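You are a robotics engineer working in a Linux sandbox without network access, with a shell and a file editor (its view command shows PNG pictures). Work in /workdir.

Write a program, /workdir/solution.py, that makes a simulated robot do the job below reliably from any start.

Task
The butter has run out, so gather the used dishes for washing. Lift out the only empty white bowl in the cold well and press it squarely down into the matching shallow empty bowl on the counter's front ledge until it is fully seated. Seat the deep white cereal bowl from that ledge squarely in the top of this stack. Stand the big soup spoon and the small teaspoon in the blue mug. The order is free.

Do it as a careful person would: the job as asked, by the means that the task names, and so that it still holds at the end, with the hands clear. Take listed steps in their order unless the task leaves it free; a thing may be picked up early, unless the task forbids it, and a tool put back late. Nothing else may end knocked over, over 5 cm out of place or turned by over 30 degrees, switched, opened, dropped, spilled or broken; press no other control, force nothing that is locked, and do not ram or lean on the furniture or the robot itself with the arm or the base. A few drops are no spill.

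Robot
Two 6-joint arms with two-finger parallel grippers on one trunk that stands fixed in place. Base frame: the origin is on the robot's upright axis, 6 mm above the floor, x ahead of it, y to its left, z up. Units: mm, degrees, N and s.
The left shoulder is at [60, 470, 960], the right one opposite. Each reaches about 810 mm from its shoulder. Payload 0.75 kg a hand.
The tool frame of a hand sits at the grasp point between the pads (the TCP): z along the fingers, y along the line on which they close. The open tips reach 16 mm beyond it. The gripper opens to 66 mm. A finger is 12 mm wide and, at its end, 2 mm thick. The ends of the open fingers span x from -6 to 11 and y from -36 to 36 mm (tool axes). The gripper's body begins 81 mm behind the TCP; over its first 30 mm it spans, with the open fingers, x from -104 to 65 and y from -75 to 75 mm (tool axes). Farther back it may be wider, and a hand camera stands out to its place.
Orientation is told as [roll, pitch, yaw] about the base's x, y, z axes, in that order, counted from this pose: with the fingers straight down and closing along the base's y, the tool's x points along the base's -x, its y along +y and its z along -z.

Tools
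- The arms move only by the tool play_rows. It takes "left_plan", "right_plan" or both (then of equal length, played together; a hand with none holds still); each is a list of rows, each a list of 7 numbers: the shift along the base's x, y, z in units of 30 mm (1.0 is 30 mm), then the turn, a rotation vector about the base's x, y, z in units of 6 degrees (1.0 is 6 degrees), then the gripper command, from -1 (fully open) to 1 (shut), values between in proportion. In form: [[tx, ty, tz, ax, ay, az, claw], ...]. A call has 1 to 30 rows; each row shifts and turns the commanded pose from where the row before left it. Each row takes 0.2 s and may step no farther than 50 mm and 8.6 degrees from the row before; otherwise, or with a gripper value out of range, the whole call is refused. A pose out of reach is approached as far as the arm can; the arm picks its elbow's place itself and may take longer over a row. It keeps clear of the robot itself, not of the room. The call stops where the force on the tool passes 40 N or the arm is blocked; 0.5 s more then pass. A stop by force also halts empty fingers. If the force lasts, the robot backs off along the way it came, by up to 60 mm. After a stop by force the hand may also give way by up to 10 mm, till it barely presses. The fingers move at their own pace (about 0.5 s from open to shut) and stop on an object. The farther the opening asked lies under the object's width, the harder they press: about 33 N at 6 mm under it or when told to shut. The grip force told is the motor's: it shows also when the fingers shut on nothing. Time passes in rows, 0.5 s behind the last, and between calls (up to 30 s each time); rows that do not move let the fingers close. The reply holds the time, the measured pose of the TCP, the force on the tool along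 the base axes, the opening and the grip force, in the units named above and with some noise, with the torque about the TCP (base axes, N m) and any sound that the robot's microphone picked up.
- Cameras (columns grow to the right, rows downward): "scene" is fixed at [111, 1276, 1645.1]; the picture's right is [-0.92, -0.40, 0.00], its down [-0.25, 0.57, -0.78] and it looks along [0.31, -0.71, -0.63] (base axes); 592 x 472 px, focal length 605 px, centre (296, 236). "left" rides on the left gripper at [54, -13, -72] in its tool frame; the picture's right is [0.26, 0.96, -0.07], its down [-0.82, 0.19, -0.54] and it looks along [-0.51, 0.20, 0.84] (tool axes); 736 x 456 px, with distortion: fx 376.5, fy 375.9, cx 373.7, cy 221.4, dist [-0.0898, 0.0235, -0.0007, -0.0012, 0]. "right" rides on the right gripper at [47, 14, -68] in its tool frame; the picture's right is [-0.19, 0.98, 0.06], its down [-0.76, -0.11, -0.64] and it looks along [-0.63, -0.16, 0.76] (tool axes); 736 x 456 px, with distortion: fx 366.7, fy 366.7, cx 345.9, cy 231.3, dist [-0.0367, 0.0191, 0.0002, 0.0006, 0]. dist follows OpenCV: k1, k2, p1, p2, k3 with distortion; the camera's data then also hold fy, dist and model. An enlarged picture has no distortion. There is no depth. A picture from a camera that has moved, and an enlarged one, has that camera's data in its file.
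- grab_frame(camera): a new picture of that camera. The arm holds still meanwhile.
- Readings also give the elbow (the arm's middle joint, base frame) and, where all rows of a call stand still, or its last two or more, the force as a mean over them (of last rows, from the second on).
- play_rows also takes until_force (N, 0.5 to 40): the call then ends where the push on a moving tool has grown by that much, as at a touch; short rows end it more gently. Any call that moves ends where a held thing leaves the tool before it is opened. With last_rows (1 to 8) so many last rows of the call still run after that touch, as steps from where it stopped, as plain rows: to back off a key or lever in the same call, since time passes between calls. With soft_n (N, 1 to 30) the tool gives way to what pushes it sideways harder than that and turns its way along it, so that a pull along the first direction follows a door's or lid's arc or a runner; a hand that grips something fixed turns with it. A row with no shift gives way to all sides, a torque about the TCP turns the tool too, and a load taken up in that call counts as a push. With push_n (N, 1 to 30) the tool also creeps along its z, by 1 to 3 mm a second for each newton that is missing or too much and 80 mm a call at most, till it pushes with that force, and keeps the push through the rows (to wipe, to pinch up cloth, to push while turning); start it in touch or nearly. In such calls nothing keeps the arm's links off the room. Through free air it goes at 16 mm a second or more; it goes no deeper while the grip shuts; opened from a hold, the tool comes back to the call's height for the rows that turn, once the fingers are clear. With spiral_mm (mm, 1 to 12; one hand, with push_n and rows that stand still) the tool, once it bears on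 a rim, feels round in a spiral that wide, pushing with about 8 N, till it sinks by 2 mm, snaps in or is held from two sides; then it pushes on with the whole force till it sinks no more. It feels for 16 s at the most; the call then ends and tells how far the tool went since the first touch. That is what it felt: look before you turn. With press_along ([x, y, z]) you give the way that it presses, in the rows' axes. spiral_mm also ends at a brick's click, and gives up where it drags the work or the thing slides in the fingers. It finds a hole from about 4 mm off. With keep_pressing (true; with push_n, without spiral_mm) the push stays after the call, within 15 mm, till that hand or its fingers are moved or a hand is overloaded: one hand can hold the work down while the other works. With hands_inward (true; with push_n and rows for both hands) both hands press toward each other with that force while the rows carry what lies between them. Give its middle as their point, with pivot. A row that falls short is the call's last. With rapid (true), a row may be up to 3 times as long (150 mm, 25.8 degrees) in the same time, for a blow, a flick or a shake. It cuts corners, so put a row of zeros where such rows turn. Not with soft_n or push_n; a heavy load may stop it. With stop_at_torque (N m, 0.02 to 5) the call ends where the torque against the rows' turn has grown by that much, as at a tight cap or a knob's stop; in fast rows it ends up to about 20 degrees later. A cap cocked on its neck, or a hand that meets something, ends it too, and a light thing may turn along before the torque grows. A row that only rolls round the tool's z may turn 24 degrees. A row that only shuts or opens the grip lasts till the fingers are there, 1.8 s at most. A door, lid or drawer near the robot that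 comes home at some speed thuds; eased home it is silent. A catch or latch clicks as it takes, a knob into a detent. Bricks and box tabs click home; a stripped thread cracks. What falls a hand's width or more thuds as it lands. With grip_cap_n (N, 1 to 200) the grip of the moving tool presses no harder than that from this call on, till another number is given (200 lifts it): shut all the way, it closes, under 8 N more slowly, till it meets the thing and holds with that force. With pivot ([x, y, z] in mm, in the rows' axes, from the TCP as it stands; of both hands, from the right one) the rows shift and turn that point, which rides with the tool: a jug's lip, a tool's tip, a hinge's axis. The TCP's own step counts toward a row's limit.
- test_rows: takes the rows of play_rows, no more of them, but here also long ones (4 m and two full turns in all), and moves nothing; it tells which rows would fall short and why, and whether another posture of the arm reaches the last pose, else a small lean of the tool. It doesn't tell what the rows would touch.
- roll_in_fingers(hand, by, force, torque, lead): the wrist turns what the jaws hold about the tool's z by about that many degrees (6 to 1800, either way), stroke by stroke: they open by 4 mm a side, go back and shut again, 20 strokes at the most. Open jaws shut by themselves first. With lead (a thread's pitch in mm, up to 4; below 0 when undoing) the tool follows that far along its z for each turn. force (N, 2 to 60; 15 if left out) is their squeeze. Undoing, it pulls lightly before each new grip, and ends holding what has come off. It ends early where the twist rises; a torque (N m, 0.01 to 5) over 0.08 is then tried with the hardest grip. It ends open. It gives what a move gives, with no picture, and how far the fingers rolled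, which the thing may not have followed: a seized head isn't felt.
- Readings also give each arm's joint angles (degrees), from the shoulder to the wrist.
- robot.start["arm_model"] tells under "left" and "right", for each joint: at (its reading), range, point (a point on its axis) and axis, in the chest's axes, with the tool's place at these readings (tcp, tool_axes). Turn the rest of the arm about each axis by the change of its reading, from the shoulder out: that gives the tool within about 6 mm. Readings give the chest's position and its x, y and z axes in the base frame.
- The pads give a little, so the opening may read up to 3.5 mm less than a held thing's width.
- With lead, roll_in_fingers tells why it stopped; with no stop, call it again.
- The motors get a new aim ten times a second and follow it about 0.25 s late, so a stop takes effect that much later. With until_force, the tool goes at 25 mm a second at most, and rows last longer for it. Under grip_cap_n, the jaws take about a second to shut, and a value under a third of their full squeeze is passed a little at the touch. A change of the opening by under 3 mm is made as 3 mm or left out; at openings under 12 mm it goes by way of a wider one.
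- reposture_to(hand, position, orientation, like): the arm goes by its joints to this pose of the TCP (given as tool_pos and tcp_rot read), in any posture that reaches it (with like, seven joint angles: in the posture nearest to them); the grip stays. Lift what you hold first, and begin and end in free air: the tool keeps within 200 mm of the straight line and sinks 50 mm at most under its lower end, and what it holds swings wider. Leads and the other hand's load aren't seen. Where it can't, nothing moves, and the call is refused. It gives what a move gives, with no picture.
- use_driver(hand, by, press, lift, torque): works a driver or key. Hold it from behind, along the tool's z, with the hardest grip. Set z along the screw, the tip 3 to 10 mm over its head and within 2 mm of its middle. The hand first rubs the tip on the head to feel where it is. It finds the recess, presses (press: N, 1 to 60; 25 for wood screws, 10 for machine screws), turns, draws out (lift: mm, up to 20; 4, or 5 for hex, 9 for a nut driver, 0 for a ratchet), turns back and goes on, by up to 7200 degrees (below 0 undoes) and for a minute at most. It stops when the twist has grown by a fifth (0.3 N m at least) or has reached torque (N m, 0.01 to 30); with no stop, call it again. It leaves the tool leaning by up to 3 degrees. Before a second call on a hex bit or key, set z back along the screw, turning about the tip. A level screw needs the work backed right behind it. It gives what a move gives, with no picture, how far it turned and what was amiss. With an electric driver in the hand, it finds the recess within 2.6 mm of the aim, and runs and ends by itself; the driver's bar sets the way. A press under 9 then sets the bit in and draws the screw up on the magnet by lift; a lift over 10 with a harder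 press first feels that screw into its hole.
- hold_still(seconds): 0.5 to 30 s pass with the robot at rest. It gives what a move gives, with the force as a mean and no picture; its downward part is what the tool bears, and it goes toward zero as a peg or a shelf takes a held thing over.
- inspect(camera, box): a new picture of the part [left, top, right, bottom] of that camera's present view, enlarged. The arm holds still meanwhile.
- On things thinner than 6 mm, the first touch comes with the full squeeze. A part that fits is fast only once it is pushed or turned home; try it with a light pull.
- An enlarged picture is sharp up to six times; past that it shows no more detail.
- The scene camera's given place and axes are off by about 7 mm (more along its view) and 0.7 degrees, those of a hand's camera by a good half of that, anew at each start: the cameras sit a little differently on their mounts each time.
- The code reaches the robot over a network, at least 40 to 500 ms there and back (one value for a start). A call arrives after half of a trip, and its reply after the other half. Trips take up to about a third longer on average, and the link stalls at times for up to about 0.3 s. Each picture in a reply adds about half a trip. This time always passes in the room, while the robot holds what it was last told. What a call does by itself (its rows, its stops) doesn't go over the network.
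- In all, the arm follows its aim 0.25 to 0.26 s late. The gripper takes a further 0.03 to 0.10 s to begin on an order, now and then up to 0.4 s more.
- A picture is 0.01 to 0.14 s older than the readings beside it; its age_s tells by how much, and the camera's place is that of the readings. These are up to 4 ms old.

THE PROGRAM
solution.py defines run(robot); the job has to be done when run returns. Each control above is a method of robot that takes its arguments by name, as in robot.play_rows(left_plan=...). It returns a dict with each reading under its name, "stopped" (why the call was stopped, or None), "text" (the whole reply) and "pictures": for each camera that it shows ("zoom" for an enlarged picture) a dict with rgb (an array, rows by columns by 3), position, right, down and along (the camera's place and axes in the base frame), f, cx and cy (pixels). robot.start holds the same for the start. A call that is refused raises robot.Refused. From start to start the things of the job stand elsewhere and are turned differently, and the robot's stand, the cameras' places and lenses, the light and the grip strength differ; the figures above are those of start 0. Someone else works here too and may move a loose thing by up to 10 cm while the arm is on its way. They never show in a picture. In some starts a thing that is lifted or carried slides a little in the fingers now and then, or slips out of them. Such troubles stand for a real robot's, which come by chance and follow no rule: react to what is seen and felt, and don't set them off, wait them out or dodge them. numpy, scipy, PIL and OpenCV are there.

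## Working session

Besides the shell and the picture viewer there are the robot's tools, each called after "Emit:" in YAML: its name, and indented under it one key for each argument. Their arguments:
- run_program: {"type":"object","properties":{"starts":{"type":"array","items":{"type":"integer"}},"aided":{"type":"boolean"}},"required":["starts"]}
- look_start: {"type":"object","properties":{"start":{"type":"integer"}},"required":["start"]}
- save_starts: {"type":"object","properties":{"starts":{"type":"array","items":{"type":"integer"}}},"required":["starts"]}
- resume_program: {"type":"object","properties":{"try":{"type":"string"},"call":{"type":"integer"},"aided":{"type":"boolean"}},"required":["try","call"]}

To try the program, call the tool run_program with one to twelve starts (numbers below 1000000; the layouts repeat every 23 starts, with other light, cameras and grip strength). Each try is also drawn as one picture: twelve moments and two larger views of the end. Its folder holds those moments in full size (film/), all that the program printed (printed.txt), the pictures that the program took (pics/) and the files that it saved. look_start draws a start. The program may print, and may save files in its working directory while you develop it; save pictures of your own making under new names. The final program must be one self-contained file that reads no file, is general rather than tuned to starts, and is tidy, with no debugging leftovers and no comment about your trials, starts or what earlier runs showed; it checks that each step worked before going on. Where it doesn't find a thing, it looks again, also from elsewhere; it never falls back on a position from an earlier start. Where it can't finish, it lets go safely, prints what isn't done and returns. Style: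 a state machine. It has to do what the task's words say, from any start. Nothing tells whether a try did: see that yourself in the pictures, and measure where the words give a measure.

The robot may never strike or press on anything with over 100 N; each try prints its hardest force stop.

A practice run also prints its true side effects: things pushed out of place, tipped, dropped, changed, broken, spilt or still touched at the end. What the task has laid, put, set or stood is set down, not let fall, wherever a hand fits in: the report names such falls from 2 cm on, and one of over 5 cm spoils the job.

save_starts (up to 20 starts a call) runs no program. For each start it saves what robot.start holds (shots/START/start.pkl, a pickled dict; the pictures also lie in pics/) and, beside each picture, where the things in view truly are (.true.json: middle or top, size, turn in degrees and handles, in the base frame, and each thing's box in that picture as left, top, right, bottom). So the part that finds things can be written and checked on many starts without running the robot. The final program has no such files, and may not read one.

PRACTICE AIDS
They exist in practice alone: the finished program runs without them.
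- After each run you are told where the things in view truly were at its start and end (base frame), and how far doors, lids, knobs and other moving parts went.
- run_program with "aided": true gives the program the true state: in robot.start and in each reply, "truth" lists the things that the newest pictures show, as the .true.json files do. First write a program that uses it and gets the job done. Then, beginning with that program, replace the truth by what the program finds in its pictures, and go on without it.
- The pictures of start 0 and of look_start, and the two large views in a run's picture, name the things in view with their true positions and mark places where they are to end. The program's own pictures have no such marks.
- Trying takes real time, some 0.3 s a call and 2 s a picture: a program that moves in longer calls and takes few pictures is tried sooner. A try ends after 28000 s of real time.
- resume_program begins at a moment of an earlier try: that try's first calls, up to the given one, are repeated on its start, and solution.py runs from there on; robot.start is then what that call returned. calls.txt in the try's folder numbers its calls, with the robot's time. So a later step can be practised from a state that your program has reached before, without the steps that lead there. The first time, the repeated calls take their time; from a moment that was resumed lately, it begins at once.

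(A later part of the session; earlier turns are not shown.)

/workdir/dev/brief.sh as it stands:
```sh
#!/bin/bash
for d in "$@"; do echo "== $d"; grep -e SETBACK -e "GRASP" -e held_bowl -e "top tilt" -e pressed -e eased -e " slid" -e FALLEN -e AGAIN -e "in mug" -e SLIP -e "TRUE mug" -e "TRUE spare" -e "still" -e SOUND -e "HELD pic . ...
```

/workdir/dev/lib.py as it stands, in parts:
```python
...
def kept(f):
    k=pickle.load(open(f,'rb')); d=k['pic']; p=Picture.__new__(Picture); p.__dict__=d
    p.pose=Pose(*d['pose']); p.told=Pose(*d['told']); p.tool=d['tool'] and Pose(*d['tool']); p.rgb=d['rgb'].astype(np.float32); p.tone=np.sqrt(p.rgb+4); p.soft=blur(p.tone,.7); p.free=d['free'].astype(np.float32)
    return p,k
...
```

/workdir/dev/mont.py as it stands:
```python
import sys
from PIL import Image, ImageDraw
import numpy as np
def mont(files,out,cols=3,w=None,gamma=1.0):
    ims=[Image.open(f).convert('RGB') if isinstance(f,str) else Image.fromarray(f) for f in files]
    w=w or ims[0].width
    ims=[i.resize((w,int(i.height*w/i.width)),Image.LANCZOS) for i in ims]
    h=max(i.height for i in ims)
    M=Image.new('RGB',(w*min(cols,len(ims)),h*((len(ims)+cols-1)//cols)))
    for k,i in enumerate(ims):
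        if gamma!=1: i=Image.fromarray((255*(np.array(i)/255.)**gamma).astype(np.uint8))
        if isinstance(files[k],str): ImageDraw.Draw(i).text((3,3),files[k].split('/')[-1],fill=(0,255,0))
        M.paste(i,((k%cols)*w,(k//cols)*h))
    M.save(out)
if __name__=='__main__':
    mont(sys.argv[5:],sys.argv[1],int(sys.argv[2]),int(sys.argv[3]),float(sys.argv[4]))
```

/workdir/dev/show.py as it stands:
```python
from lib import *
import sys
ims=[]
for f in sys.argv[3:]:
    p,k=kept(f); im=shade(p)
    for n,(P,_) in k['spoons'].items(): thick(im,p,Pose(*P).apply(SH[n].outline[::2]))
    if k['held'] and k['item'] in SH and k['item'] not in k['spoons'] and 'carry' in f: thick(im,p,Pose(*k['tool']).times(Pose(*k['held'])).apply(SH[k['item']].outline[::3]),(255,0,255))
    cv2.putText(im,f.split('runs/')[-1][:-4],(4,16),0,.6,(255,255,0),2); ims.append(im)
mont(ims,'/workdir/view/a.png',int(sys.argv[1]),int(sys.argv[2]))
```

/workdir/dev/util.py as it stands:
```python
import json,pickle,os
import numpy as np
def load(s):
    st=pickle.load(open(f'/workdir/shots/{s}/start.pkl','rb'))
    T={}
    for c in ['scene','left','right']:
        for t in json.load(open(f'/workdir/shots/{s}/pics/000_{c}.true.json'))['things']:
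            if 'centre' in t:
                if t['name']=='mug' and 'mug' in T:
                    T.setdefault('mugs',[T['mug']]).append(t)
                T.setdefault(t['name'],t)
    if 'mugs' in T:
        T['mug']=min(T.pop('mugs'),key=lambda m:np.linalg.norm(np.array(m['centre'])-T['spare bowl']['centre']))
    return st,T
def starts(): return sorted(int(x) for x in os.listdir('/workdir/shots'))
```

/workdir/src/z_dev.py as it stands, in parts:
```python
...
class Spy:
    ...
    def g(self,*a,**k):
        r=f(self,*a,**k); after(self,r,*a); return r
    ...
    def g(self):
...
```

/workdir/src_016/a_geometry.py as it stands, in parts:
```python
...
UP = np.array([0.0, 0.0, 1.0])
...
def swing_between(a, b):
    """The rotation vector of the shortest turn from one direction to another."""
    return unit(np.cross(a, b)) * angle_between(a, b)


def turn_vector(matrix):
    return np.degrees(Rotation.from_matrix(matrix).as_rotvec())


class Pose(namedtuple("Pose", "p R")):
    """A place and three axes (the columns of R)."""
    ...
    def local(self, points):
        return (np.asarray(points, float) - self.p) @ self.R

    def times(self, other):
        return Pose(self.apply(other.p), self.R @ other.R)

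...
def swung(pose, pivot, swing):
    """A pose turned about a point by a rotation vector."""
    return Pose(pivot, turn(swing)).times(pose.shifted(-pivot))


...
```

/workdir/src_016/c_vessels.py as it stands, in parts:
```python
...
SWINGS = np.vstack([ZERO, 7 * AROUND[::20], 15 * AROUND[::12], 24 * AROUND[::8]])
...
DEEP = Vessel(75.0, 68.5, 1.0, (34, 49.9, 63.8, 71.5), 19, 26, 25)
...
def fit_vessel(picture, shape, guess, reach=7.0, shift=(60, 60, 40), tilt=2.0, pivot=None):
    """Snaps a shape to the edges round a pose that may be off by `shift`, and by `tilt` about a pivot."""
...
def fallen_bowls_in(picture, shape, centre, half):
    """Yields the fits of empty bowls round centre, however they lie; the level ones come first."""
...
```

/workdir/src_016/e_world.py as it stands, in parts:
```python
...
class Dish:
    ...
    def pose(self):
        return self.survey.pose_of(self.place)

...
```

Emit:
run_program:
  starts: [40,41,42,43,44,45]
  aided: true

```text
start 40: the program ran to its end; ended at 505 s after 296 calls; force stops 0; side effects: none; picture: runs/017_start40/film.png
truly, at the start (base frame, mm): butter bowl middle [663.0, 396.0, 794.0], turned -96.0 degrees; spare bowl top [416.0, 372.0, 909.0], turned -9.0 degrees; cereal bowl middle [477.0, 547.0, 937.0], turned 137.0 degrees; butter bowl top [663.0, 396.0, 775.0], turned -96.0 degrees; soup spoon middle [335.0, -31.0, 912.0], turned 78.0 degrees; teaspoon middle [335.0, 184.0, 910.0], turned -75.0 degrees; spare bowl middle [416.0, 372.0, 928.0], turned -9.0 degrees; kitchen scale tare button middle [557.0, -423.0, 922.0], slid to -0.0 (shut 0.0, open 2.0); mug middle [495.0, 126.0, 950.0], turned -5.0 degrees; mug middle [567.0, -686.0, 950.0], turned -113.0 degrees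; kitchen scale middle [606.0, -333.0, 912.0], turned -61.0 degrees
truly, at the end (base frame, mm): butter bowl middle [412.0, 381.0, 936.0], turned -64.0 degrees; spare bowl top [412.0, 381.0, 909.0], turned -4.0 degrees; cereal bowl middle [411.0, 380.0, 952.0], turned 117.0 degrees; butter bowl top [412.0, 381.0, 917.0], turned -64.0 degrees; soup spoon middle [497.0, 134.0, 988.0], turned -158.0 degrees; teaspoon middle [497.0, 134.0, 973.0], turned -151.0 degrees; spare bowl middle [412.0, 381.0, 928.0], turned -4.0 degrees; kitchen scale tare button middle [557.0, -423.0, 922.0], slid to -0.0 (shut 0.0, open 2.0); mug middle [567.0, -686.0, 950.0], turned -113.0 degrees; kitchen scale middle [606.0, -333.0, 912.0], turned -61.0 degrees; mug middle [495.0, 126.0, 950.0], turned -5.0 degrees
truly, parts that move: kitchen scale tare button slides from 0 (shut) to 2 (open) mm: -0 at the start, -0 to -0 on the way, -0 at the end; cold well thermostat turns from -75 (shut) to 75 (open) degrees: -25 at the start, -25 to -25 on the way, -25 at the end; cooling switch turns from -10 (shut) to 10 (open) degrees: 10 at the start, 10 to 10 on the way, 10 at the end; glass cupboard drawer slides from 0 (shut) to 475 (open) mm: 0 at the start, 0 to 0 on the way, 0 at the end; fridge thermostat turns from -75 (shut) to 75 (open) degrees: -25 at the start, -25 to -25 on the way, -25 at the end
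Setback: the butter bowl sits askew
Setback: the butter bowl sits askew
The soup spoon is not clearly seen in the mug, but lies nowhere else.
All done.

start 41: the program ran to its end; ended at 488 s after 234 calls; force stops 0; side effects: none; picture: runs/017_start41/film.png
truly, at the start (base frame, mm): butter bowl middle [637.0, -279.0, 798.0], turned -102.0 degrees; spare bowl top [400.0, -309.0, 913.0], turned -91.0 degrees; cereal bowl middle [446.0, -124.0, 941.0], turned 74.0 degrees; butter bowl top [637.0, -279.0, 779.0], turned -102.0 degrees; soup spoon middle [278.0, -509.0, 916.0], turned 107.0 degrees; teaspoon middle [400.0, -704.0, 914.0], turned -57.0 degrees; side plate middle [472.0, 413.0, 948.0], turned -102.0 degrees; spare bowl middle [400.0, -309.0, 932.0], turned -91.0 degrees; side plate middle [472.0, 413.0, 942.0], turned -106.0 degrees; mug middle [435.0, -492.0, 954.0], turned 156.0 degrees; side plate middle [472.0, 413.0, 935.0], turned -95.0 degrees; side plate middle [472.0, 413.0, 929.0], turned -94.0 degrees; side plate middle [472.0, 413.0, 923.0], turned -100.0 degrees; side plate middle [472.0, 413.0, 917.0], turned -114.0 degrees; fridge switch middle [235.0, -486.0, 800.0], turned to 10.0 degrees (shut -10.0, open 10.0); fridge thermostat middle [218.0, -569.0, 797.0], turned to -25.0 degrees (shut -75.0, open 75.0)
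truly, at the end (base frame, mm): butter bowl middle [397.0, -299.0, 940.0], turned -49.0 degrees; spare bowl top [397.0, -299.0, 913.0], turned -89.0 degrees; cereal bowl middle [397.0, -300.0, 956.0], turned 80.0 degrees; butter bowl top [397.0, -299.0, 922.0], turned -49.0 degrees; soup spoon middle [476.0, -506.0, 988.0], turned 155.0 degrees; teaspoon middle [472.0, -510.0, 979.0], turned 146.0 degrees; mug middle [435.0, -492.0, 954.0], turned 156.0 degrees; side plate middle [472.0, 413.0, 948.0], turned -102.0 degrees; side plate middle [472.0, 413.0, 942.0], turned -106.0 degrees; side plate middle [472.0, 413.0, 935.0], turned -95.0 degrees; side plate middle [472.0, 413.0, 929.0], turned -94.0 degrees; side plate middle [472.0, 413.0, 923.0], turned -100.0 degrees; spare bowl middle [397.0, -299.0, 932.0], turned -89.0 degrees; side plate middle [472.0, 413.0, 917.0], turned -114.0 degrees; foil lid middle [569.0, -465.0, 834.0], its own corners [[540.0, -466.0, 836.0], [575.0, -494.0, 843.0], [598.0, -464.0, 833.0], [563.0, -438.0, 827.0]], 100% lying open; foil lid middle [593.0, -425.0, 838.0], its own corners [[569.0, -423.0, 823.0], [582.0, -442.0, 862.0], [618.0, -427.0, 853.0], [603.0, -410.0, 816.0]], 65% lying open
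truly, parts that move: fridge switch turns from -10 (shut) to 10 (open) degrees: 10 at the start, 10 to 10 on the way, 10 at the end; fridge thermostat turns from -75 (shut) to 75 (open) degrees: -25 at the start, -25 to -25 on the way, -25 at the end; kitchen scale tare button slides from 0 (shut) to 2 (open) mm: -0 at the start, -0 to -0 on the way, -0 at the end
Setback: the cereal bowl is not seen where it was
Setback: the right hand has lost its hold
The soup spoon is not clearly seen in the mug, but lies nowhere else.
All done.

start 42: the program ran to its end; ended at 332 s after 220 calls; force stops 8, the hardest at 40 N; side effects: none; picture: runs/017_start42/film.png
truly, at the start (base frame, mm): butter bowl middle [690.0, 643.0, 797.0], turned -87.0 degrees; spare bowl top [518.0, 607.0, 912.0], turned -78.0 degrees; cereal bowl middle [508.0, 803.0, 940.0], turned -88.0 degrees; butter bowl top [690.0, 643.0, 778.0], turned -87.0 degrees; soup spoon middle [341.0, 442.0, 916.0], turned -92.0 degrees; teaspoon middle [452.0, 169.0, 913.0], turned -78.0 degrees; tumbler middle [506.0, -586.0, 949.0], turned -93.0 degrees; tumbler middle [501.0, -696.0, 949.0], turned -93.0 degrees; mug middle [604.0, -431.0, 954.0], turned -113.0 degrees; mug middle [503.0, 425.0, 954.0], turned 172.0 degrees; fridge thermostat middle [299.0, 330.0, 796.0], turned to -25.0 degrees (shut -75.0, open 75.0); fridge switch middle [311.0, 415.0, 799.0], turned to 10.0 degrees (shut -10.0, open 10.0); lid middle [459.0, -876.0, 1111.0], turned to -0.0 degrees (shut 0.0, open 82.0); orange juice paddle middle [693.0, -666.0, 1081.0], turned to -0.0 degrees (shut 0.0, open 22.0)
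truly, at the end (base frame, mm): butter bowl middle [506.0, 603.0, 941.0], turned -3.0 degrees; spare bowl top [506.0, 603.0, 912.0], turned -78.0 degrees; cereal bowl middle [507.0, 603.0, 957.0], turned -85.0 degrees; butter bowl top [506.0, 603.0, 923.0], turned -3.0 degrees; soup spoon middle [548.0, 427.0, 989.0], turned -167.0 degrees; mug top [521.0, 422.0, 913.0], turned 172.0 degrees; teaspoon middle [541.0, 438.0, 979.0], turned -134.0 degrees; mug middle [503.0, 425.0, 954.0], turned 172.0 degrees; tumbler middle [506.0, -586.0, 949.0], turned -93.0 degrees; spare bowl middle [506.0, 603.0, 931.0], turned -78.0 degrees; tumbler middle [501.0, -696.0, 949.0], turned -93.0 degrees; mug middle [604.0, -431.0, 954.0], turned -113.0 degrees; lid middle [459.0, -876.0, 1111.0], turned to -0.0 degrees (shut 0.0, open 82.0); orange juice paddle middle [693.0, -666.0, 1081.0], turned to -0.0 degrees (shut 0.0, open 22.0)
truly, parts that move: fridge thermostat turns from -75 (shut) to 75 (open) degrees: -25 at the start, -25 to -25 on the way, -25 at the end; fridge switch turns from -10 (shut) to 10 (open) degrees: 10 at the start, 10 to 10 on the way, 10 at the end; lid turns from 0 (shut) to 82 (open) degrees: -0 at the start, -0 to -0 on the way, -0 at the end; orange juice paddle turns from 0 (shut) to 22 (open) degrees: -0 at the start, -0 to -0 on the way, -0 at the end; kitchen scale tare button slides from 0 (shut) to 2 (open) mm: -0 at the start, -0 to -0 on the way, -0 at the end
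Setback: the left hand has lost its hold
Setback: the cereal bowl is not seen where it was
All done.

start 43: the program ran to its end; ended at 323 s after 174 calls; force stops 8, the hardest at 40 N; side effects: none; picture: runs/017_start43/film.png
truly, at the start (base frame, mm): butter bowl middle [608.0, 589.0, 799.0], turned -89.0 degrees; spare bowl top [404.0, 543.0, 914.0], turned -87.0 degrees; cereal bowl middle [410.0, 727.0, 942.0], turned 173.0 degrees; butter bowl top [608.0, 589.0, 780.0], turned -89.0 degrees; soup spoon middle [319.0, 357.0, 917.0], turned 73.0 degrees; teaspoon middle [339.0, 189.0, 915.0], turned -95.0 degrees; spare bowl middle [404.0, 543.0, 933.0], turned -87.0 degrees; mug middle [436.0, 314.0, 955.0], turned -108.0 degrees; tumbler middle [574.0, -659.0, 957.0], turned -85.0 degrees; mug middle [651.0, -492.0, 955.0], turned -105.0 degrees; foil lid middle [572.0, 394.0, 835.0], its own corners [[544.0, 387.0, 837.0], [584.0, 366.0, 844.0], [600.0, 400.0, 834.0], [561.0, 419.0, 827.0]], 100% lying open; foil lid middle [588.0, 437.0, 839.0], its own corners [[564.0, 434.0, 824.0], [581.0, 419.0, 864.0], [613.0, 441.0, 855.0], [595.0, 454.0, 817.0]], 64% lying open; foil lid middle [585.0, 467.0, 833.0], its own corners [[563.0, 485.0, 827.0], [572.0, 440.0, 824.0], [607.0, 450.0, 840.0], [596.0, 492.0, 842.0]], 100% lying open; cream cheese portion middle [592.0, 431.0, 835.0], turned -38.0 degrees; foil lid middle [601.0, 399.0, 836.0], its own corners [[592.0, 383.0, 858.0], [612.0, 423.0, 852.0], [611.0, 415.0, 814.0], [591.0, 377.0, 821.0]], 21% lying open; foil lid middle [592.0, 429.0, 819.0], its own corners [[564.0, 421.0, 819.0], [603.0, 405.0, 836.0], [620.0, 437.0, 820.0], [582.0, 451.0, 804.0]], 100%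 lying open
truly, at the end (base frame, mm): butter bowl middle [400.0, 546.0, 943.0], turned -33.0 degrees; spare bowl top [400.0, 547.0, 914.0], turned -86.0 degrees; cereal bowl middle [401.0, 546.0, 959.0], turned 128.0 degrees; butter bowl top [400.0, 546.0, 924.0], turned -33.0 degrees; soup spoon middle [460.0, 360.0, 996.0], turned -144.0 degrees; mug top [442.0, 331.0, 915.0], turned -107.0 degrees; teaspoon middle [457.0, 312.0, 981.0], turned 132.0 degrees; spare bowl middle [400.0, 547.0, 933.0], turned -86.0 degrees; mug middle [436.0, 314.0, 955.0], turned -107.0 degrees; tumbler middle [574.0, -659.0, 957.0], turned -85.0 degrees; mug middle [651.0, -492.0, 955.0], turned -105.0 degrees; foil lid middle [572.0, 394.0, 835.0], its own corners [[544.0, 387.0, 837.0], [584.0, 366.0, 844.0], [600.0, 400.0, 834.0], [561.0, 419.0, 827.0]], 100% lying open; foil lid middle [588.0, 437.0, 839.0], its own corners [[564.0, 434.0, 824.0], [581.0, 419.0, 863.0], [613.0, 441.0, 854.0], [595.0, 455.0, 817.0]], 64% lying open; foil lid middle [585.0, 467.0, 833.0], its own corners [[563.0, 485.0, 827.0], [572.0, 440.0, 824.0], [607.0, 450.0, 840.0], [596.0, 492.0, 842.0]], 100% lying open; cream cheese portion middle [592.0, 431.0, 835.0], turned -39.0 degrees; foil lid middle [601.0, 399.0, 836.0], its own corners [[592.0, 383.0, 858.0], [612.0, 423.0, 852.0], [611.0, 415.0, 814.0], [591.0, 377.0, 821.0]], 22% lying open
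truly, parts that move: cold well thermostat turns from -75 (shut) to 75 (open) degrees: -25 at the start, -25 to -25 on the way, -25 at the end; kitchen scale tare button slides from 0 (shut) to 2 (open) mm: -0 at the start, -0 to -0 on the way, -0 at the end
All done.

start 44: the program ran to its end; ended at 363 s after 201 calls; force stops 0; side effects: none; picture: runs/017_start44/film.png
truly, at the start (base frame, mm): butter bowl middle [619.0, 634.0, 787.0], turned -83.0 degrees; spare bowl top [440.0, 592.0, 902.0], turned -178.0 degrees; cereal bowl middle [363.0, 778.0, 930.0], turned -104.0 degrees; butter bowl top [619.0, 634.0, 768.0], turned -83.0 degrees; soup spoon middle [354.0, 454.0, 906.0], turned -170.0 degrees; mug top [435.0, 389.0, 903.0], turned -65.0 degrees; teaspoon middle [527.0, 214.0, 903.0], turned 86.0 degrees; mug middle [443.0, 373.0, 944.0], turned -65.0 degrees; spare bowl middle [440.0, 592.0, 921.0], turned -178.0 degrees; tumbler middle [613.0, -610.0, 941.0], turned -84.0 degrees; foil lid middle [580.0, 442.0, 824.0], its own corners [[552.0, 435.0, 826.0], [593.0, 415.0, 833.0], [608.0, 450.0, 822.0], [569.0, 467.0, 816.0]], 100% lying open; foil lid middle [595.0, 486.0, 828.0], its own corners [[571.0, 483.0, 813.0], [588.0, 468.0, 852.0], [619.0, 490.0, 843.0], [601.0, 504.0, 806.0]], 64% lying open; cream cheese portion middle [599.0, 480.0, 824.0], turned -37.0 degrees; foil lid middle [609.0, 448.0, 825.0], its own corners [[600.0, 432.0, 847.0], [620.0, 473.0, 841.0], [619.0, 464.0, 802.0], [600.0, 426.0, 810.0]], 21% lying open; foil lid middle [591.0, 516.0, 822.0], its own corners [[568.0, 533.0, 815.0], [579.0, 489.0, 812.0], [613.0, 499.0, 828.0], [601.0, 541.0, 831.0]], 100% lying open; cream cheese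 portion middle [617.0, 445.0, 825.0], turned 64.0 degrees
truly, at the end (base frame, mm): butter bowl middle [436.0, 597.0, 931.0], turned -28.0 degrees; spare bowl top [436.0, 597.0, 902.0], turned -171.0 degrees; cereal bowl middle [436.0, 597.0, 946.0], turned 120.0 degrees; butter bowl top [436.0, 597.0, 912.0], turned -28.0 degrees; soup spoon middle [445.0, 413.0, 976.0], turned -124.0 degrees; mug top [435.0, 389.0, 903.0], turned -65.0 degrees; teaspoon middle [459.0, 401.0, 970.0], turned -158.0 degrees; mug middle [443.0, 373.0, 944.0], turned -65.0 degrees; spare bowl middle [436.0, 597.0, 921.0], turned -171.0 degrees; tumbler middle [613.0, -610.0, 941.0], turned -84.0 degrees; foil lid middle [580.0, 442.0, 824.0], its own corners [[552.0, 435.0, 826.0], [593.0, 415.0, 833.0], [608.0, 450.0, 822.0], [569.0, 467.0, 816.0]], 100% lying open; mug middle [685.0, -441.0, 944.0], turned -104.0 degrees
truly, parts that move: cold well thermostat turns from -75 (shut) to 75 (open) degrees: -25 at the start, -25 to -25 on the way, -25 at the end; fridge thermostat turns from -75 (shut) to 75 (open) degrees: -25 at the start, -25 to -25 on the way, -25 at the end
All done.

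start 45: the program ran to its end; ended at 527 s after 249 calls; force stops 0; side effects: none; picture: runs/017_start45/film.png
truly, at the start (base frame, mm): butter bowl middle [695.0, 240.0, 787.0], turned -90.0 degrees; spare bowl top [518.0, 205.0, 902.0], turned -78.0 degrees; cereal bowl middle [526.0, 396.0, 930.0], turned -175.0 degrees; butter bowl top [695.0, 240.0, 768.0], turned -90.0 degrees; soup spoon middle [361.0, 84.0, 905.0], turned -92.0 degrees; teaspoon middle [357.0, -138.0, 903.0], turned -82.0 degrees; mug middle [484.0, -130.0, 943.0], turned -78.0 degrees; spare bowl middle [518.0, 205.0, 921.0], turned -78.0 degrees; fridge switch middle [309.0, 5.0, 789.0], turned to 10.0 degrees (shut -10.0, open 10.0); fridge thermostat middle [297.0, -80.0, 786.0], turned to -25.0 degrees (shut -75.0, open 75.0); cold well thermostat middle [324.0, 439.0, 786.0], turned to -25.0 degrees (shut -75.0, open 75.0); cooling switch middle [336.0, 524.0, 789.0], turned to 10.0 degrees (shut -10.0, open 10.0)
truly, at the end (base frame, mm): butter bowl middle [510.0, 206.0, 929.0], turned -38.0 degrees; spare bowl top [510.0, 206.0, 902.0], turned -78.0 degrees; cereal bowl middle [511.0, 205.0, 945.0], turned 161.0 degrees; butter bowl top [510.0, 206.0, 911.0], turned -38.0 degrees; soup spoon middle [487.0, -88.0, 986.0], turned -95.0 degrees; mug top [481.0, -113.0, 903.0], turned -78.0 degrees; teaspoon middle [484.0, -87.0, 969.0], turned -103.0 degrees; kitchen scale tare button middle [608.0, -481.0, 915.0], slid to -0.0 (shut 0.0, open 2.0); spare bowl middle [510.0, 206.0, 921.0], turned -78.0 degrees
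truly, parts that move: fridge switch turns from -10 (shut) to 10 (open) degrees: 10 at the start, 10 to 10 on the way, 10 at the end; fridge thermostat turns from -75 (shut) to 75 (open) degrees: -25 at the start, -25 to -25 on the way, -25 at the end; cold well thermostat turns from -75 (shut) to 75 (open) degrees: -25 at the start, -25 to -25 on the way, -25 at the end; cooling switch turns from -10 (shut) to 10 (open) degrees: 10 at the start, 10 to 10 on the way, 10 at the end; kitchen scale tare button slides from 0 (shut) to 2 (open) mm: -0 at the start, -0 to -0 on the way, -0 at the end; canopy light switch turns from -10 (shut) to 10 (open) degrees: 10 at the start, 10 to 10 on the way, 10 at the end; glass cupboard drawer slides from 0 (shut) to 475 (open) mm: 0 at the start, 0 to 0 on the way, 0 at the end
Setback: the soup spoon is not seen where it was
The soup spoon is not clearly seen in the mug, but lies nowhere else.
All done.
```

```bash
cd /workdir && dev/brief.sh 017_start4{0,1,2,3,4,5}
```

```text
== 017_start40

 GRASP left 25 clear 22 [679.7 467.1 821.5] turns [12. -2.8] ; eased -6.1 [16.7 2.1 1.8]; gap 7.4 ;  [ 2.4 -6.2 -6.4] tilt 0.5 2; held_bowl (([-2.7, 1.3, 0.2]), (2.1)) ; base moved [-4. 8. 0.] yaw -5.0 tilt 0; top tilt [ 2.2 -3.7] true 5; eased -0.6 [ 1.8 -0.8 8.1]; top tilt [0.7 0.4] true 2; pressed 18 at -0.0; top tilt [ 1.5 -2.7] true 1;
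SETBACK Setback('the butter bowl sits askew'); top tilt [-0.8 0.6] true 1; pressed 18 at -0.2; top tilt [ 2.2 -2. ] true 0;
SETBACK Setback('the butter bowl sits askew'); top tilt [ 2.2 -2. ] true 0; eased 0.3 [ 1.5 -0.6 10.8]; top tilt [ 2.3 -2.2] true 0; pressed 18 at -0.1; top tilt [ 1.8 -2.1] true 0;
 GRASP left 32 clear 37 [442.4 686.6 968.3] turns [ 0. -0.] ; eased -4.6 [1.8 3. 5.8];  [-3.2 1.6 -6.9] tilt 0.2 3; held_bowl (([ 5.6, -4.8, -2.2]), (4.3)) ; top tilt [ 0.7 -0.2] true 0; pressed 18 at 1.8; top tilt [ 0.6 -0.3] true 0;
 GRASP left 58 clear 21 [325.4 215.9 924.7] turns [-0. 0.] ; gap 6.6 ; slid [ 6. -3. -7.3] 82 true 79 3; in mug left True teaspoon err [ 1.9 -0.8 5. ] yaw -6.4;
 GRASP left 35 clear 73 [330.9 -51.4 926.9] turns [-0. 0.] relay [316.3 7.5 909.6]; gap 7.4 ;
 GRASP left 54 clear 80 [309.3 -20.7 925.8] turns [-0. 0.] ; gap 8.6 ; slid [ 6.2 -3. -8.6] 80 true 77 4; in mug left False soup spoon err [-6.7 -4.7 7.5] yaw 2.0; in mug left False soup spoon err [-6.7 -4.7 7.5] yaw 2.0; in mug left False soup spoon err [-6.7 -4.7 7.5] yaw 2.0;
== 017_start41

 GRASP right 20 clear 34 [ 666.5 -212.7 812.8] turns [ 29.4 -14.2] ; eased 0.3 [ 1.5 -1.1 5.7];  [ 2. -3.4 0.9] tilt 0.5 4; held_bowl (([2.2, 3.3, 1.8]), (4.4)) ; base moved [-1. 2. 0.] yaw -89.0 tilt 0; top tilt [ 0.3 -0.4] true 0; pressed 18 at 0.5; top tilt [ 0.2 -0.3] true 0;
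 GRASP right 32 clear 37 [408.7 -63.9 964.3] turns [ 0. -0.] ; still scene False 0.39 0.87 [ 1.8 1.7 -0.5]; still right False 0.37 0.41 [0.3 0.3 0.9];
SETBACK Setback('the cereal bowl is not seen where it was');
 GRASP right 32 clear 37 [ 468.9 -123.3 964.3] turns [ 0. -0.] ; eased -1.9 [3.3 2.3 6.4];  [ 3.2 29.5 -39.9] tilt 0.7 25; held_bowl None ; base moved [-3. 8. 0.] yaw -89.0 tilt 0; top tilt [0.4 0.1] true 0; pressed 18 at 2.4; top tilt [0.3 0. ] true 0;
 GRASP right 61 clear 50 [ 381.3 -679.7 923.4] turns [0. 0.] ; gap 6.8 ; gap 0.0 SLIP;
SETBACK Setback('the right hand has lost its hold');
 GRASP right 61 clear 52 [ 378. -672.8 924.7] turns [-0. 0.] ; gap 6.5 ; slid [-3. 3. -3.2] 81 true 79 3; in mug right False teaspoon err [-1.5 5.3 7.6] yaw -1.0; in mug right True teaspoon err [ 0.2 0.7 -1.6] yaw 5.7;
 GRASP right 62 clear 56 [ 288.9 -548. 923.7] turns [-0. -0.] ; gap 8.5 ; slid [-2.8 3. -4.3] 77 true 75 5; in mug right False soup spoon err [-9.8 4.4 10.5] yaw 1.0; in mug right False soup spoon err [-9.8 4.4 10.5] yaw 1.0; in mug right False soup spoon err [-9.8 4.4 10.5] yaw 1.0;
== 017_start42
 TRUE mug [503.0, 425.0, 954.0] moved [-101. 856. 0.] yaw 172.0 tilt 0; TRUE mug [604.0, -431.0, 954.0] moved [ 101. -856. 0.] yaw -113.0 tilt 0; TRUE mug [503.0, 425.0, 954.0] moved [-101. 856. 0.] yaw 172.0 tilt 0; TRUE mug [604.0, -431.0, 954.0] moved [ 101. -856. 0.] yaw -113.0 tilt 0; TRUE mug [503.0, 425.0, 954.0] moved [-101. 856. 0.] yaw 172.0 tilt 0; TRUE mug [604.0, -431.0, 954.0] moved [ 101. -856. 0.] yaw -113.0 tilt 0; TRUE mug [503.0, 425.0, 954.0] moved [-101. 856. 0.] yaw 172.0 tilt 0; TRUE mug [604.0, -431.0, 954.0] moved [ 101. -856. 0.] yaw -113.0 tilt 0; TRUE mug [503.0, 425.0, 954.0] moved [-101. 856. 0.] yaw 172.0 tilt 0; TRUE mug [604.0, -431.0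, 954.0] moved [ 101. -856. 0.] yaw -113.0 tilt 0; TRUE mug [503.0, 425.0, 954.0] moved [-101. 856. 0.] yaw 172.0 tilt 0; TRUE mug [604.0, -431.0, 954.0] moved [ 101. -856. 0.] yaw -113.0 tilt 0; TRUE mug [503.0, 425.0, 954.0] moved [-101. 856. 0.] yaw 172.0 tilt 0; TRUE mug [604.0, -431.0, 954.0] moved [ 101. -856. 0.] yaw -113.0 tilt 0; TRUE mug [503.0, 425.0, 954.0] moved [-101. 856. 0.] yaw 172.0 tilt 0; TRUE mug [604.0, -431.0, 954.0] moved [ 101. -856. 0.] yaw -113.0 tilt 0; TRUE mug [503.0, 425.0, 954.0] moved [-101. 856. 0.] yaw 172.0 tilt 0; TRUE mug [604.0, -431.0, 954.0] moved [ 101. -856. 0.] yaw -113.0 tilt 0; TRUE mug [503.0, 425.0, 954.0] moved [-101. 856. 0.] yaw 172.0 tilt 0;
 GRASP left 2 clear 10 [740.3 585.1 808.2] turns [-27.6 -36. ] ; eased -7.0 [8.4 2.6 4.9]; gap 0.0 SLIP;
SETBACK Setback('the left hand has lost its hold'); FALLEN True [708.1 630.9 814. ] 1.5 {'name': 'butter bowl', 'centre': [706.0, 632.0, 797.0], 'size': [147.0, ; ERR shal2 [ 1.1 -0.5 -2.4] cere2 [-0.4 -0.5 -0.8] butt2 [ 1. 1.3 -5.9] FALLEN centre [706.2 633.4 791.3] tilt;
 GRASP left 8 clear 11 [712.1 707. 811.4] turns [12. 12.7] ; eased -11.6 [34.5 14.8 -3.7]; gap 7.7 ;  [ 5.5 -8.6 -6.6] tilt 0.2 13; held_bowl (([5. , 6.7, 8.6]), (13.0)) ; base moved [-12. -4. 0.] yaw -78.0 tilt 0; top tilt [11. 4.6] true 13; eased -0.3 [3.8 0.4 8.8]; top tilt [0.4 0.4] true 0; pressed 18 at -0.1; top tilt [0.2 0.4] true 0;
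 GRASP left 32 clear 34 [459. 851.9 962.6] turns [0. 0.] ; still scene False 0.32 0.88 [-0.1 -0.3 0.1]; still left False 0.30 0.45 [-0.7 -0.6 1.4];
SETBACK Setback('the cereal bowl is not seen where it was');
 GRASP left 32 clear 34 [461.3 875.9 962.2] turns [0. 0.] ; eased -3.8 [20.6 26.2 5.1]; gap 9.8 ;  [-2. -2.2 3.2] tilt 0.3 1; held_bowl (([0.6, 2.6, 1.4]), (1.6)) ; top tilt [1.2 0.3] true 0; pressed 18 at 2.9; top tilt [1.1 0.3] true 0;
 GRASP left 60 clear 50 [446.2 201. 919.7] turns [-0. 0.] ; gap 6.6 ; slid [-3. -0. 0.] 79 true 79 2; in mug left True teaspoon err [ 2.2 2.4 -4.1] yaw 1.1;
 GRASP left 61 clear 41 [342.9 476.8 923.9] turns [0. 0.] ; gap 8.4 ; slid [ 0. -0. 0.] 75 true 76 0; in mug left False soup spoon err [-6.4 2.6 9.1] yaw -1.0; in mug left True soup spoon err [-7.9 2. -4. ] yaw -13.6;
== 017_start43

 GRASP left 29 clear 28 [605.8 659.2 822.9] turns [ 6.8 -0.5] ; eased 0.6 [-22.5 -9.8 2.6]; gap 4.9 ;  [11.2 0.3 -3.3] tilt 0.2 1; held_bowl (([-4. , 3.3, -2.3]), (1.4)) ; base moved [-4. 3. 0.] yaw -85.0 tilt 0; top tilt [-0.2 -0.2] true 0; pressed 18 at 1.8; top tilt [-0.3 -0.1] true 0;
 GRASP left 32 clear 36 [352.8 774.6 969.9] turns [0. 0.] ; eased -2.8 [1.9 2.6 6.7];  [3.4 0.5 0.3] tilt 0.4 3; held_bowl (([ 6. , -2.6, -3.8]), (3.4)) ; top tilt [-1.4 0.8] true 0; pressed 18 at 4.1; top tilt [-1.7 0.6] true 0;
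 GRASP left 50 clear 25 [330.8 209.7 928.5] turns [-0. 0.] ; gap 6.6 ; slid [ 0. 0. -6.4] 83 true 78 5; in mug left True teaspoon err [3.1 9.1 3.8] yaw 1.6;
 GRASP left 61 clear 40 [298.1 319.9 931.1] turns [-0. 0.] ; gap 8.7 ; slid [ 3. -0. 0.] 82 true 83 2; in mug left True soup spoon err [-4.5 -7.5 11. ] yaw 0.6;
== 017_start44

 GRASP left 28 clear 28 [621.4 702.4 806.2] turns [2.3 0.2] ; eased -2.9 [7.5 3.2 4.5]; gap 4.9 ;  [ 2.6 -7.8 6.5] tilt 0.6 2; held_bowl (([ 0.9, 3.8, -1.2]), (1.8)) ; base moved [-4. 5. 0.] yaw -171.0 tilt 0; top tilt [ 3.6 -1.2] true 4; eased -0.4 [0.7 1. 8.5]; top tilt [-0.2 0.2] true 0; pressed 18 at -0.2; top tilt [-0.2 -0. ] true 0;
 GRASP left 32 clear 36 [386.9 843.7 955.3] turns [ 0. -0.] ; eased -0.4 [ 8.7 10.3 6.7];  [-9.5 -8.7 1.6] tilt 0.1 1; held_bowl (([ 7.4, 3.5, -2.5]), (1.1)) ; top tilt [0.1 0.4] true 0; pressed 18 at 2.0; top tilt [0. 0.4] true 0;
 GRASP left 51 clear 58 [527.2 185.4 914.2] turns [ 0. -0.] ; gap 6.6 ; slid [-0. -0. -0.] 79 true 79 3; in mug left True teaspoon err [ 0.3 2.5 -8.4] yaw -0.1;
 GRASP left 33 clear 24 [346. 451.2 912.4] turns [0. 0.] relay [399.9 228.8 896.3]; gap 2.6 ;
 GRASP left 53 clear 18 [430.5 236.3 913.6] turns [0. 0.] ; gap 8.5 ; slid [-0. -0. -0.] 76 true 77 3; in mug left True soup spoon err [-2.8 5.1 -1.5] yaw 2.8;
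== 017_start45

 GRASP left 2 clear 5 [698. 310.7 803.6] turns [ 3.9 12. ] ; eased -3.6 [31.7 -5.7 -1.8]; gap 5.2 ;  [ -1.5 -11.3 3.2] tilt 0.4 4; held_bowl (([-0.8, 3.8, 0.1]), (4.2)) ; base moved [-8. 1. 0.] yaw -78.0 tilt 0; top tilt [0.5 0.2] true 0; pressed 18 at 0.4; top tilt [0.2 0.2] true 0;
 GRASP left 32 clear 35 [484.7 347.4 956.7] turns [-0. 0.] ; eased -4.4 [ 1.3 -1.4 6.2];  [-7.9 2.9 1.6] tilt 0.3 4; held_bowl (([ 7.5, 4.9, -2.6]), (3.9)) ; top tilt [-1.4 -0.2] true 0; pressed 18 at 1.1; top tilt [-1.2 -0.2] true 0;
 GRASP right 61 clear 34 [ 358. -108.2 918.8] turns [-0. -0.] ; gap 6.6 ; slid [ 2.9 -0. -6.8] 83 true 79 5; in mug right True teaspoon err [-4.3 6.6 -6. ] yaw 1.2;
 GRASP left 36 clear 56 [371.1 88.4 916. ] turns [ 0. -0.] relay [450.2 45.4 899.8];
SETBACK Setback('the soup spoon is not seen where it was');
 GRASP left 36 clear 36 [431. 73. 916.] turns [0. 0.] relay [450.2 45.4 899.8]; gap 5.6 ;
 GRASP right 63 clear 48 [419.2 32.4 918.2] turns [0. 0.] ; gap 8.4 ; slid [ 0. -3. -0.] 75 true 74 5; in mug right False soup spoon err [-3.9 5.9 8.2] yaw -1.0; in mug right False soup spoon err [-3.9 5.9 8.2] yaw -1.0; in mug right False soup spoon err [-3.9 5.9 8.2] yaw -1.0;
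```

```bash
cd /workdir/dev && ls ../runs/017_start41/*carry_bowl* ../runs/017_start4[015]/*check_spoon* | tr '\n' ' ' | sed 's#../runs/017_start##g'; python show.py 3 530 $(ls ../runs/017_start41/*carry_bowl* | tail -1) $(for s in 40 45; do ls ../runs/017_start$s/*check_spoon* | sed -n 2,4p; done) $(ls ../runs/017_start41/*check_spoon* | sed -n 3,4p)
```

```text
40/k182_check_spoon_l.pkl 40/k242_check_spoon_l.pkl 40/k244_check_spoon_l.pkl 40/k246_check_spoon_l.pkl 40/k248_check_spoon_l.pkl 40/k250_check_spoon_l.pkl 40/k252_check_spoon_l.pkl 40/k254_check_spoon_l.pkl 40/k255_check_spoon_s.pkl 40/k256_check_spoon_s.pkl 40/k259_check_spoon_r.pkl 40/k261_check_spoon_r.pkl 40/k263_check_spoon_r.pkl 40/k266_check_spoon_r.pkl 40/k268_check_spoon_r.pkl 40/k270_check_spoon_r.pkl 40/k272_check_spoon_r.pkl 40/k275_check_spoon_l.pkl 40/k277_check_spoon_l.pkl 40/k280_check_spoon_r.pkl 40/k283_check_spoon_l.pkl 40/k286_check_spoon_r.pkl 40/k288_check_spoon_r.pkl 40/k291_check_spoon_l.pkl 40/k293_check_spoon_l.pkl 40/k295_check_spoon_l.pkl 41/k037_carry_bowl_s.pkl 41/k084_carry_bowl_s.pkl 41/k156_check_spoon_r.pkl 41/k158_check_spoon_r.pkl 41/k196_check_spoon_r.pkl 41/k198_check_spoon_r.pkl 41/k200_check_spoon_r.pkl 41/k202_check_spoon_r.pkl 41/k203_check_spoon_s.pkl 41/k205_check_spoon_r.pkl 41/k207_check_spoon_r.pkl 41/k209_check_spoon_r.pkl 41/k211_check_spoon_r.pkl 41/k212_check_spoon_s.pkl 41/k213_check_spoon_s.pkl 41/k215_check_spoon_r.pkl 41/k217_check_spoon_r.pkl 41/k219_check_spoon_r.pkl 41/k221_check_spoon_r.pkl 41/k223_check_spoon_r.pkl 41/k225_check_spoon_r.pkl 41/k227_check_spoon_r.pkl 41/k229_check_spoon_r.pkl 41/k231_check_spoon_r.pkl 41/k233_check_spoon_r.pkl 45/k141_check_spoon_r.pkl 45/k211_check_spoon_r.pkl 45/k213_check_spoon_r.pkl 45/k215_check_spoon_r.pkl 45/k217_check_spoon_r.pkl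 45/k219_check_spoon_r.pkl 45/k221_check_spoon_r.pkl 45/k223_check_spoon_r.pkl 45/k224_check_spoon_s.pkl 45/k225_check_spoon_s.pkl 45/k227_check_spoon_r.pkl 45/k229_check_spoon_r.pkl 45/k232_check_spoon_l.pkl 45/k235_check_spoon_r.pkl 45/k237_check_spoon_r.pkl 45/k239_check_spoon_r.pkl 45/k241_check_spoon_r.pkl 45/k244_check_spoon_l.pkl 45/k246_check_spoon_l.pkl 45/k248_check_spoon_l.pkl 
```

View /workdir/view/a.png

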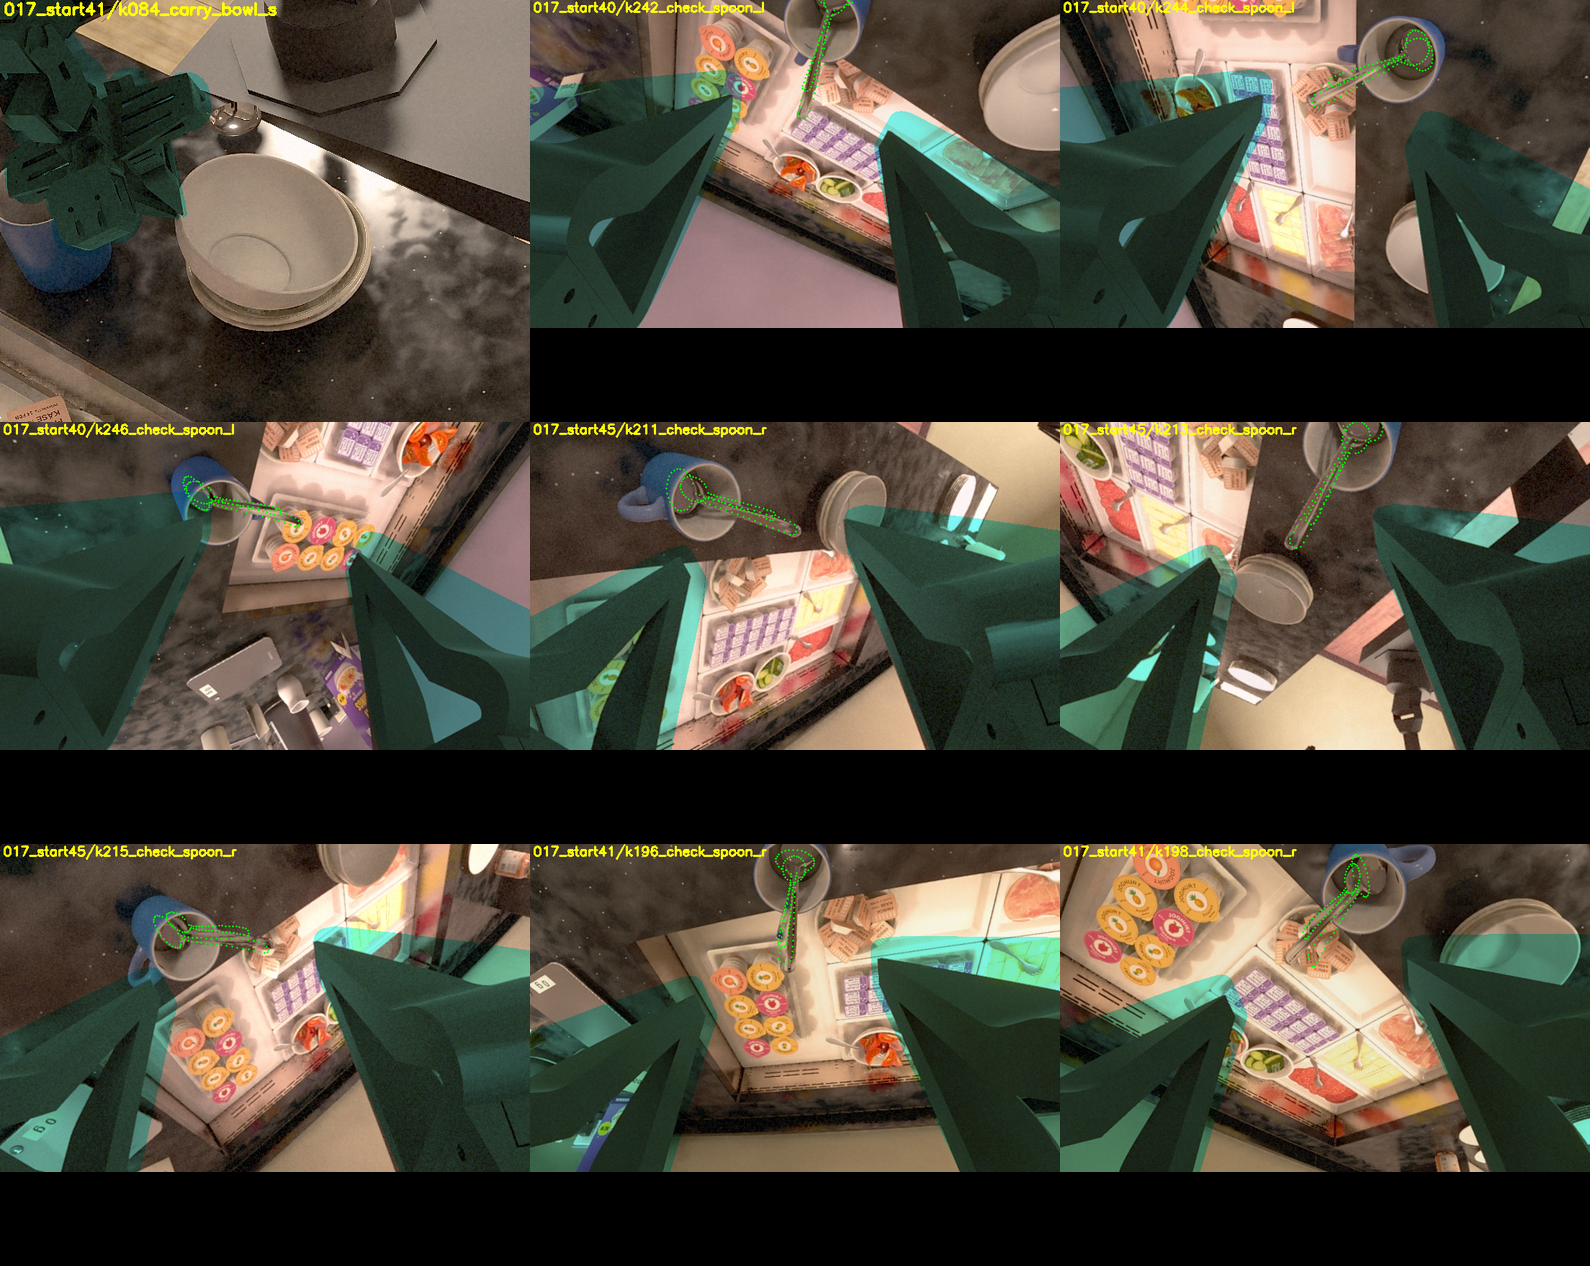

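```bash
cd /workdir/dev && cat t34.py | head -40; cat > t41.py <<'E'
from lib import *
p,k=kept('../runs/017_start41/k084_carry_bowl_s.pkl')
tool=Pose(*k['tool']); g=tool.times(Pose(*k['held']))
print(k['T']['cereal bowl'],g.p,tool.p,tool.R)
for sw in SWINGS:
    f=fit_vessel(p,DEEP,swung(g,tool.p,sw),9,(4,4,3),8,tool.p)
    if f and f.support>.45: print(sw,round(f.support,2),round(f.seen,2),f.pose.p-g.p,turn_vector(f.pose.R@g.R.T))
for f in itertools.islice(fallen_bowls_in(p,DEEP,g.p,80),8): print('F',round(f.support,2),round(f.seen,2),f.pose.p-g.p,f.pose.tilt,swing_between(UP,f.pose.R[:,2]),swing_between(UP,f.pose.R[:,2])@tool.R,f.pose.local(tool.p),g.local(tool.p))
E
OMP_NUM_THREADS=1 python t41.py; grep -A22 "STATE take_bowl cereal" ../runs/017_start41/log.txt | tail -16 | cut -c1-170
```

```text
from lib import *
import sys
from types import SimpleNamespace as NS
from multiprocessing import Pool
def best(p,k,n,P):
    mug=NS(rim=k['rims']['blue mug']); sh=SH[n]
    others=[Pose(*v[0]).apply(SH[m].outline+4*SH[m].normals) for m,v in k['spoons'].items() if m!=n]
    q=p.without([mug.rim+MUG.skin,*others]); back=bearing(-P.R[:,2])
    fits=[(fit_spoon(q,sh,standing_poses(sh,mug,-way*slid,-8,[way])[0]),slid,d) for d in range(-72,73,6) for way in [heading(back+d)] for slid in (-10,0,10,20,30)]
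    return q,max(fits,key=lambda f:f[0].handle-abs(f[2])/900)
def one(f):
    p,k=kept(f); n=k['item']
    if 'check' in f:
        if n not in k['spoons']: return
        P=Pose(*k['spoons'][n][0])
    q,(fit,slid,d)=best(p,k,n,P); t=k['T'][n]
    im=shade(q); thick(im,p,fit.pose.apply(SH[n].outline[::2]))
    c=p.project(k['rims']['blue mug']+UP*30).astype(int); im=np.pad(im,((400,400),(400,400),(0,0)))[c[1]+400-170:c[1]+570,c[0]+230:c[0]+570].copy()
    _,(neg,_,_)=best(p,k,n,swung(P,k['rims']['blue mug'],UP*180))
    cv2.putText(im,f'{f[8:24]} {fit.handle:.2f}',(3,14),0,.5,(255,255,0),2)
    return f"{f[8:24]} {f[-5]} {n[:3]} {fit.handle:.2f} neg {neg.handle:.2f} slid {slid} tilt {fit.pose.tilt:.0f}/{t['tilt']} yaw {(bearing(fit.pose.R[:,2])-t['yaw']+180)%360-180:.0f}",fit.handle,im
with Pool(2) as P: R=[r for r in P.map(one,sorted(sum((glob.glob(f'../runs/{r}_*/k*check_spoon_?.pkl') for r in sys.argv[1:]),[]))) if r]
for r in R: print(r[0])
mont([r[2] for r in sorted(R,key=lambda r:r[1])[:15]],'/workdir/view/a.png',5,340)
{'name': 'cereal bowl', 'centre': [410.0, -320.0, 969.0], 'size': [150.0, 148.0, 68.0], 'yaw': 79.0, 'tilt': 25, 'foot_top_z': [893.0, 1045.0]} [ 397.07 -310.14 1050.18] [ 442.92 -363.26 1042.49] [[-0.76 -0.61 -0.2 ]
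 [-0.64  0.72  0.24]
 [-0.    0.31 -0.95]]
[12.14  8.82  0.  ] 0.48 0.73 [-0.57 -3.89 15.24] [11.14  5.61  0.26]
[-15.   0.   0.] 0.46 0.83 [  0.13  -0.04 -18.33] [-19.21  -0.32  -0.04]
[ -4.64 -14.27   0.  ] 0.46 0.88 [ -0.21   2.01 -15.73] [ -4.26 -13.76  -0.03]
[-2.51 23.87  0.  ] 0.5 0.75 [10.9   3.37 17.41] [-7.05 32.82 -0.76]
F 0.71 0.93 [48.47 41.62  5.24] 28.240157519729205 [-26.04 -10.93   0.  ] [26.95  8.04  2.56] [ -7.29 -79.79 -52.24] [ 35.7  -60.29  -8.52]
F 0.95 0.93 [  0.43   0.04 -53.87] 25.22336650866914 [-19.78 -15.65   0.  ] [25.21  0.78  0.17] [ 53.76 -63.15  12.01] [ 35.7  -60.29  -8.52]
     play 76 r 1  at [ 468.3 -123.8  970.6] err [-0.6 -0.5  0.3] [ 0.3 -0.3  0.1] F [24.1 16.2  3.3] bend 43 gap 39.8 
     play 77 r 1  at [ 468.3 -124.   969.8] err [-0.6 -0.7  5.5] [ 0.3 -0.3  0.1] F [0.7 1.4 5.8] bend 43 gap 39.8 
     play 78 r 1  at [ 469.6 -122.9  965.4] err [0.7 0.4 1.1] [ 0.2 -0.3 -0. ] F [3.3 2.3 6.4] bend 43 gap 39.8 
  eased -1.9 [3.3 2.3 6.4]
     play 79 r 0  at [ 470.6 -124.3  962.9] err   F [-7.1 -5.2  0.7] bend 43 gap 11.0 
     play 80 r 3  at [ 470.4 -125.3  983.7] err [-0.2 -0.9 -4.2] [-0.5  0.5 -0.2] F [-21.9 -15.   -9.4] bend 39 gap 11.0 
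     play 81 r 3  at [ 471.  -123.8 1012.6] err [ 0.4  0.6 -0.3] [ 0.2 -0.   0.1] F [-24.5 -15.6 -12.3] bend 32 gap 4.8 
STATE carry_bowl cereal bowl call 81 t 140.3 cpu 10
     play 82 r 12  at [ 443.4 -359.5 1058. ] err [ 0.5  1.3 -0.8] [0.3 0.8 0.1] F [20.5  3.6  2.3] bend 62 gap 4.5 
     play 83 r 1  at [ 442.9 -363.3 1042.5] err [ 0.  -2.5  3.7] [-0.4 -0.6  0.1] F [19.2  0.3  5.4] bend 66 gap 3.5 
  TRUE cereal bowl [410.0, -320.0, 969.0] moved [ -27. -257.   28.] yaw 79.0 tilt 25 z [893.0, 1045.0]
  HELD pic cereal bowl err [-12.6   9.6  47.2] in tool [  3.2  29.5 -39.9] tilt 0.7 25
    sight scene butter bowl 0.94 0.60 [ 1.1 -0.   1.3] [-0.4  0.4]
  held_bowl None stack seen True
  ERR butt2 [-2.6  0.3 -4.7] blue1 [-2.2 -1.9 -1.6] counter 905.1
  HELD end cereal bowl err [-12.6   9.7  47.2] in tool [  3.2  29.6 -39.9] tilt 0.7 25
```

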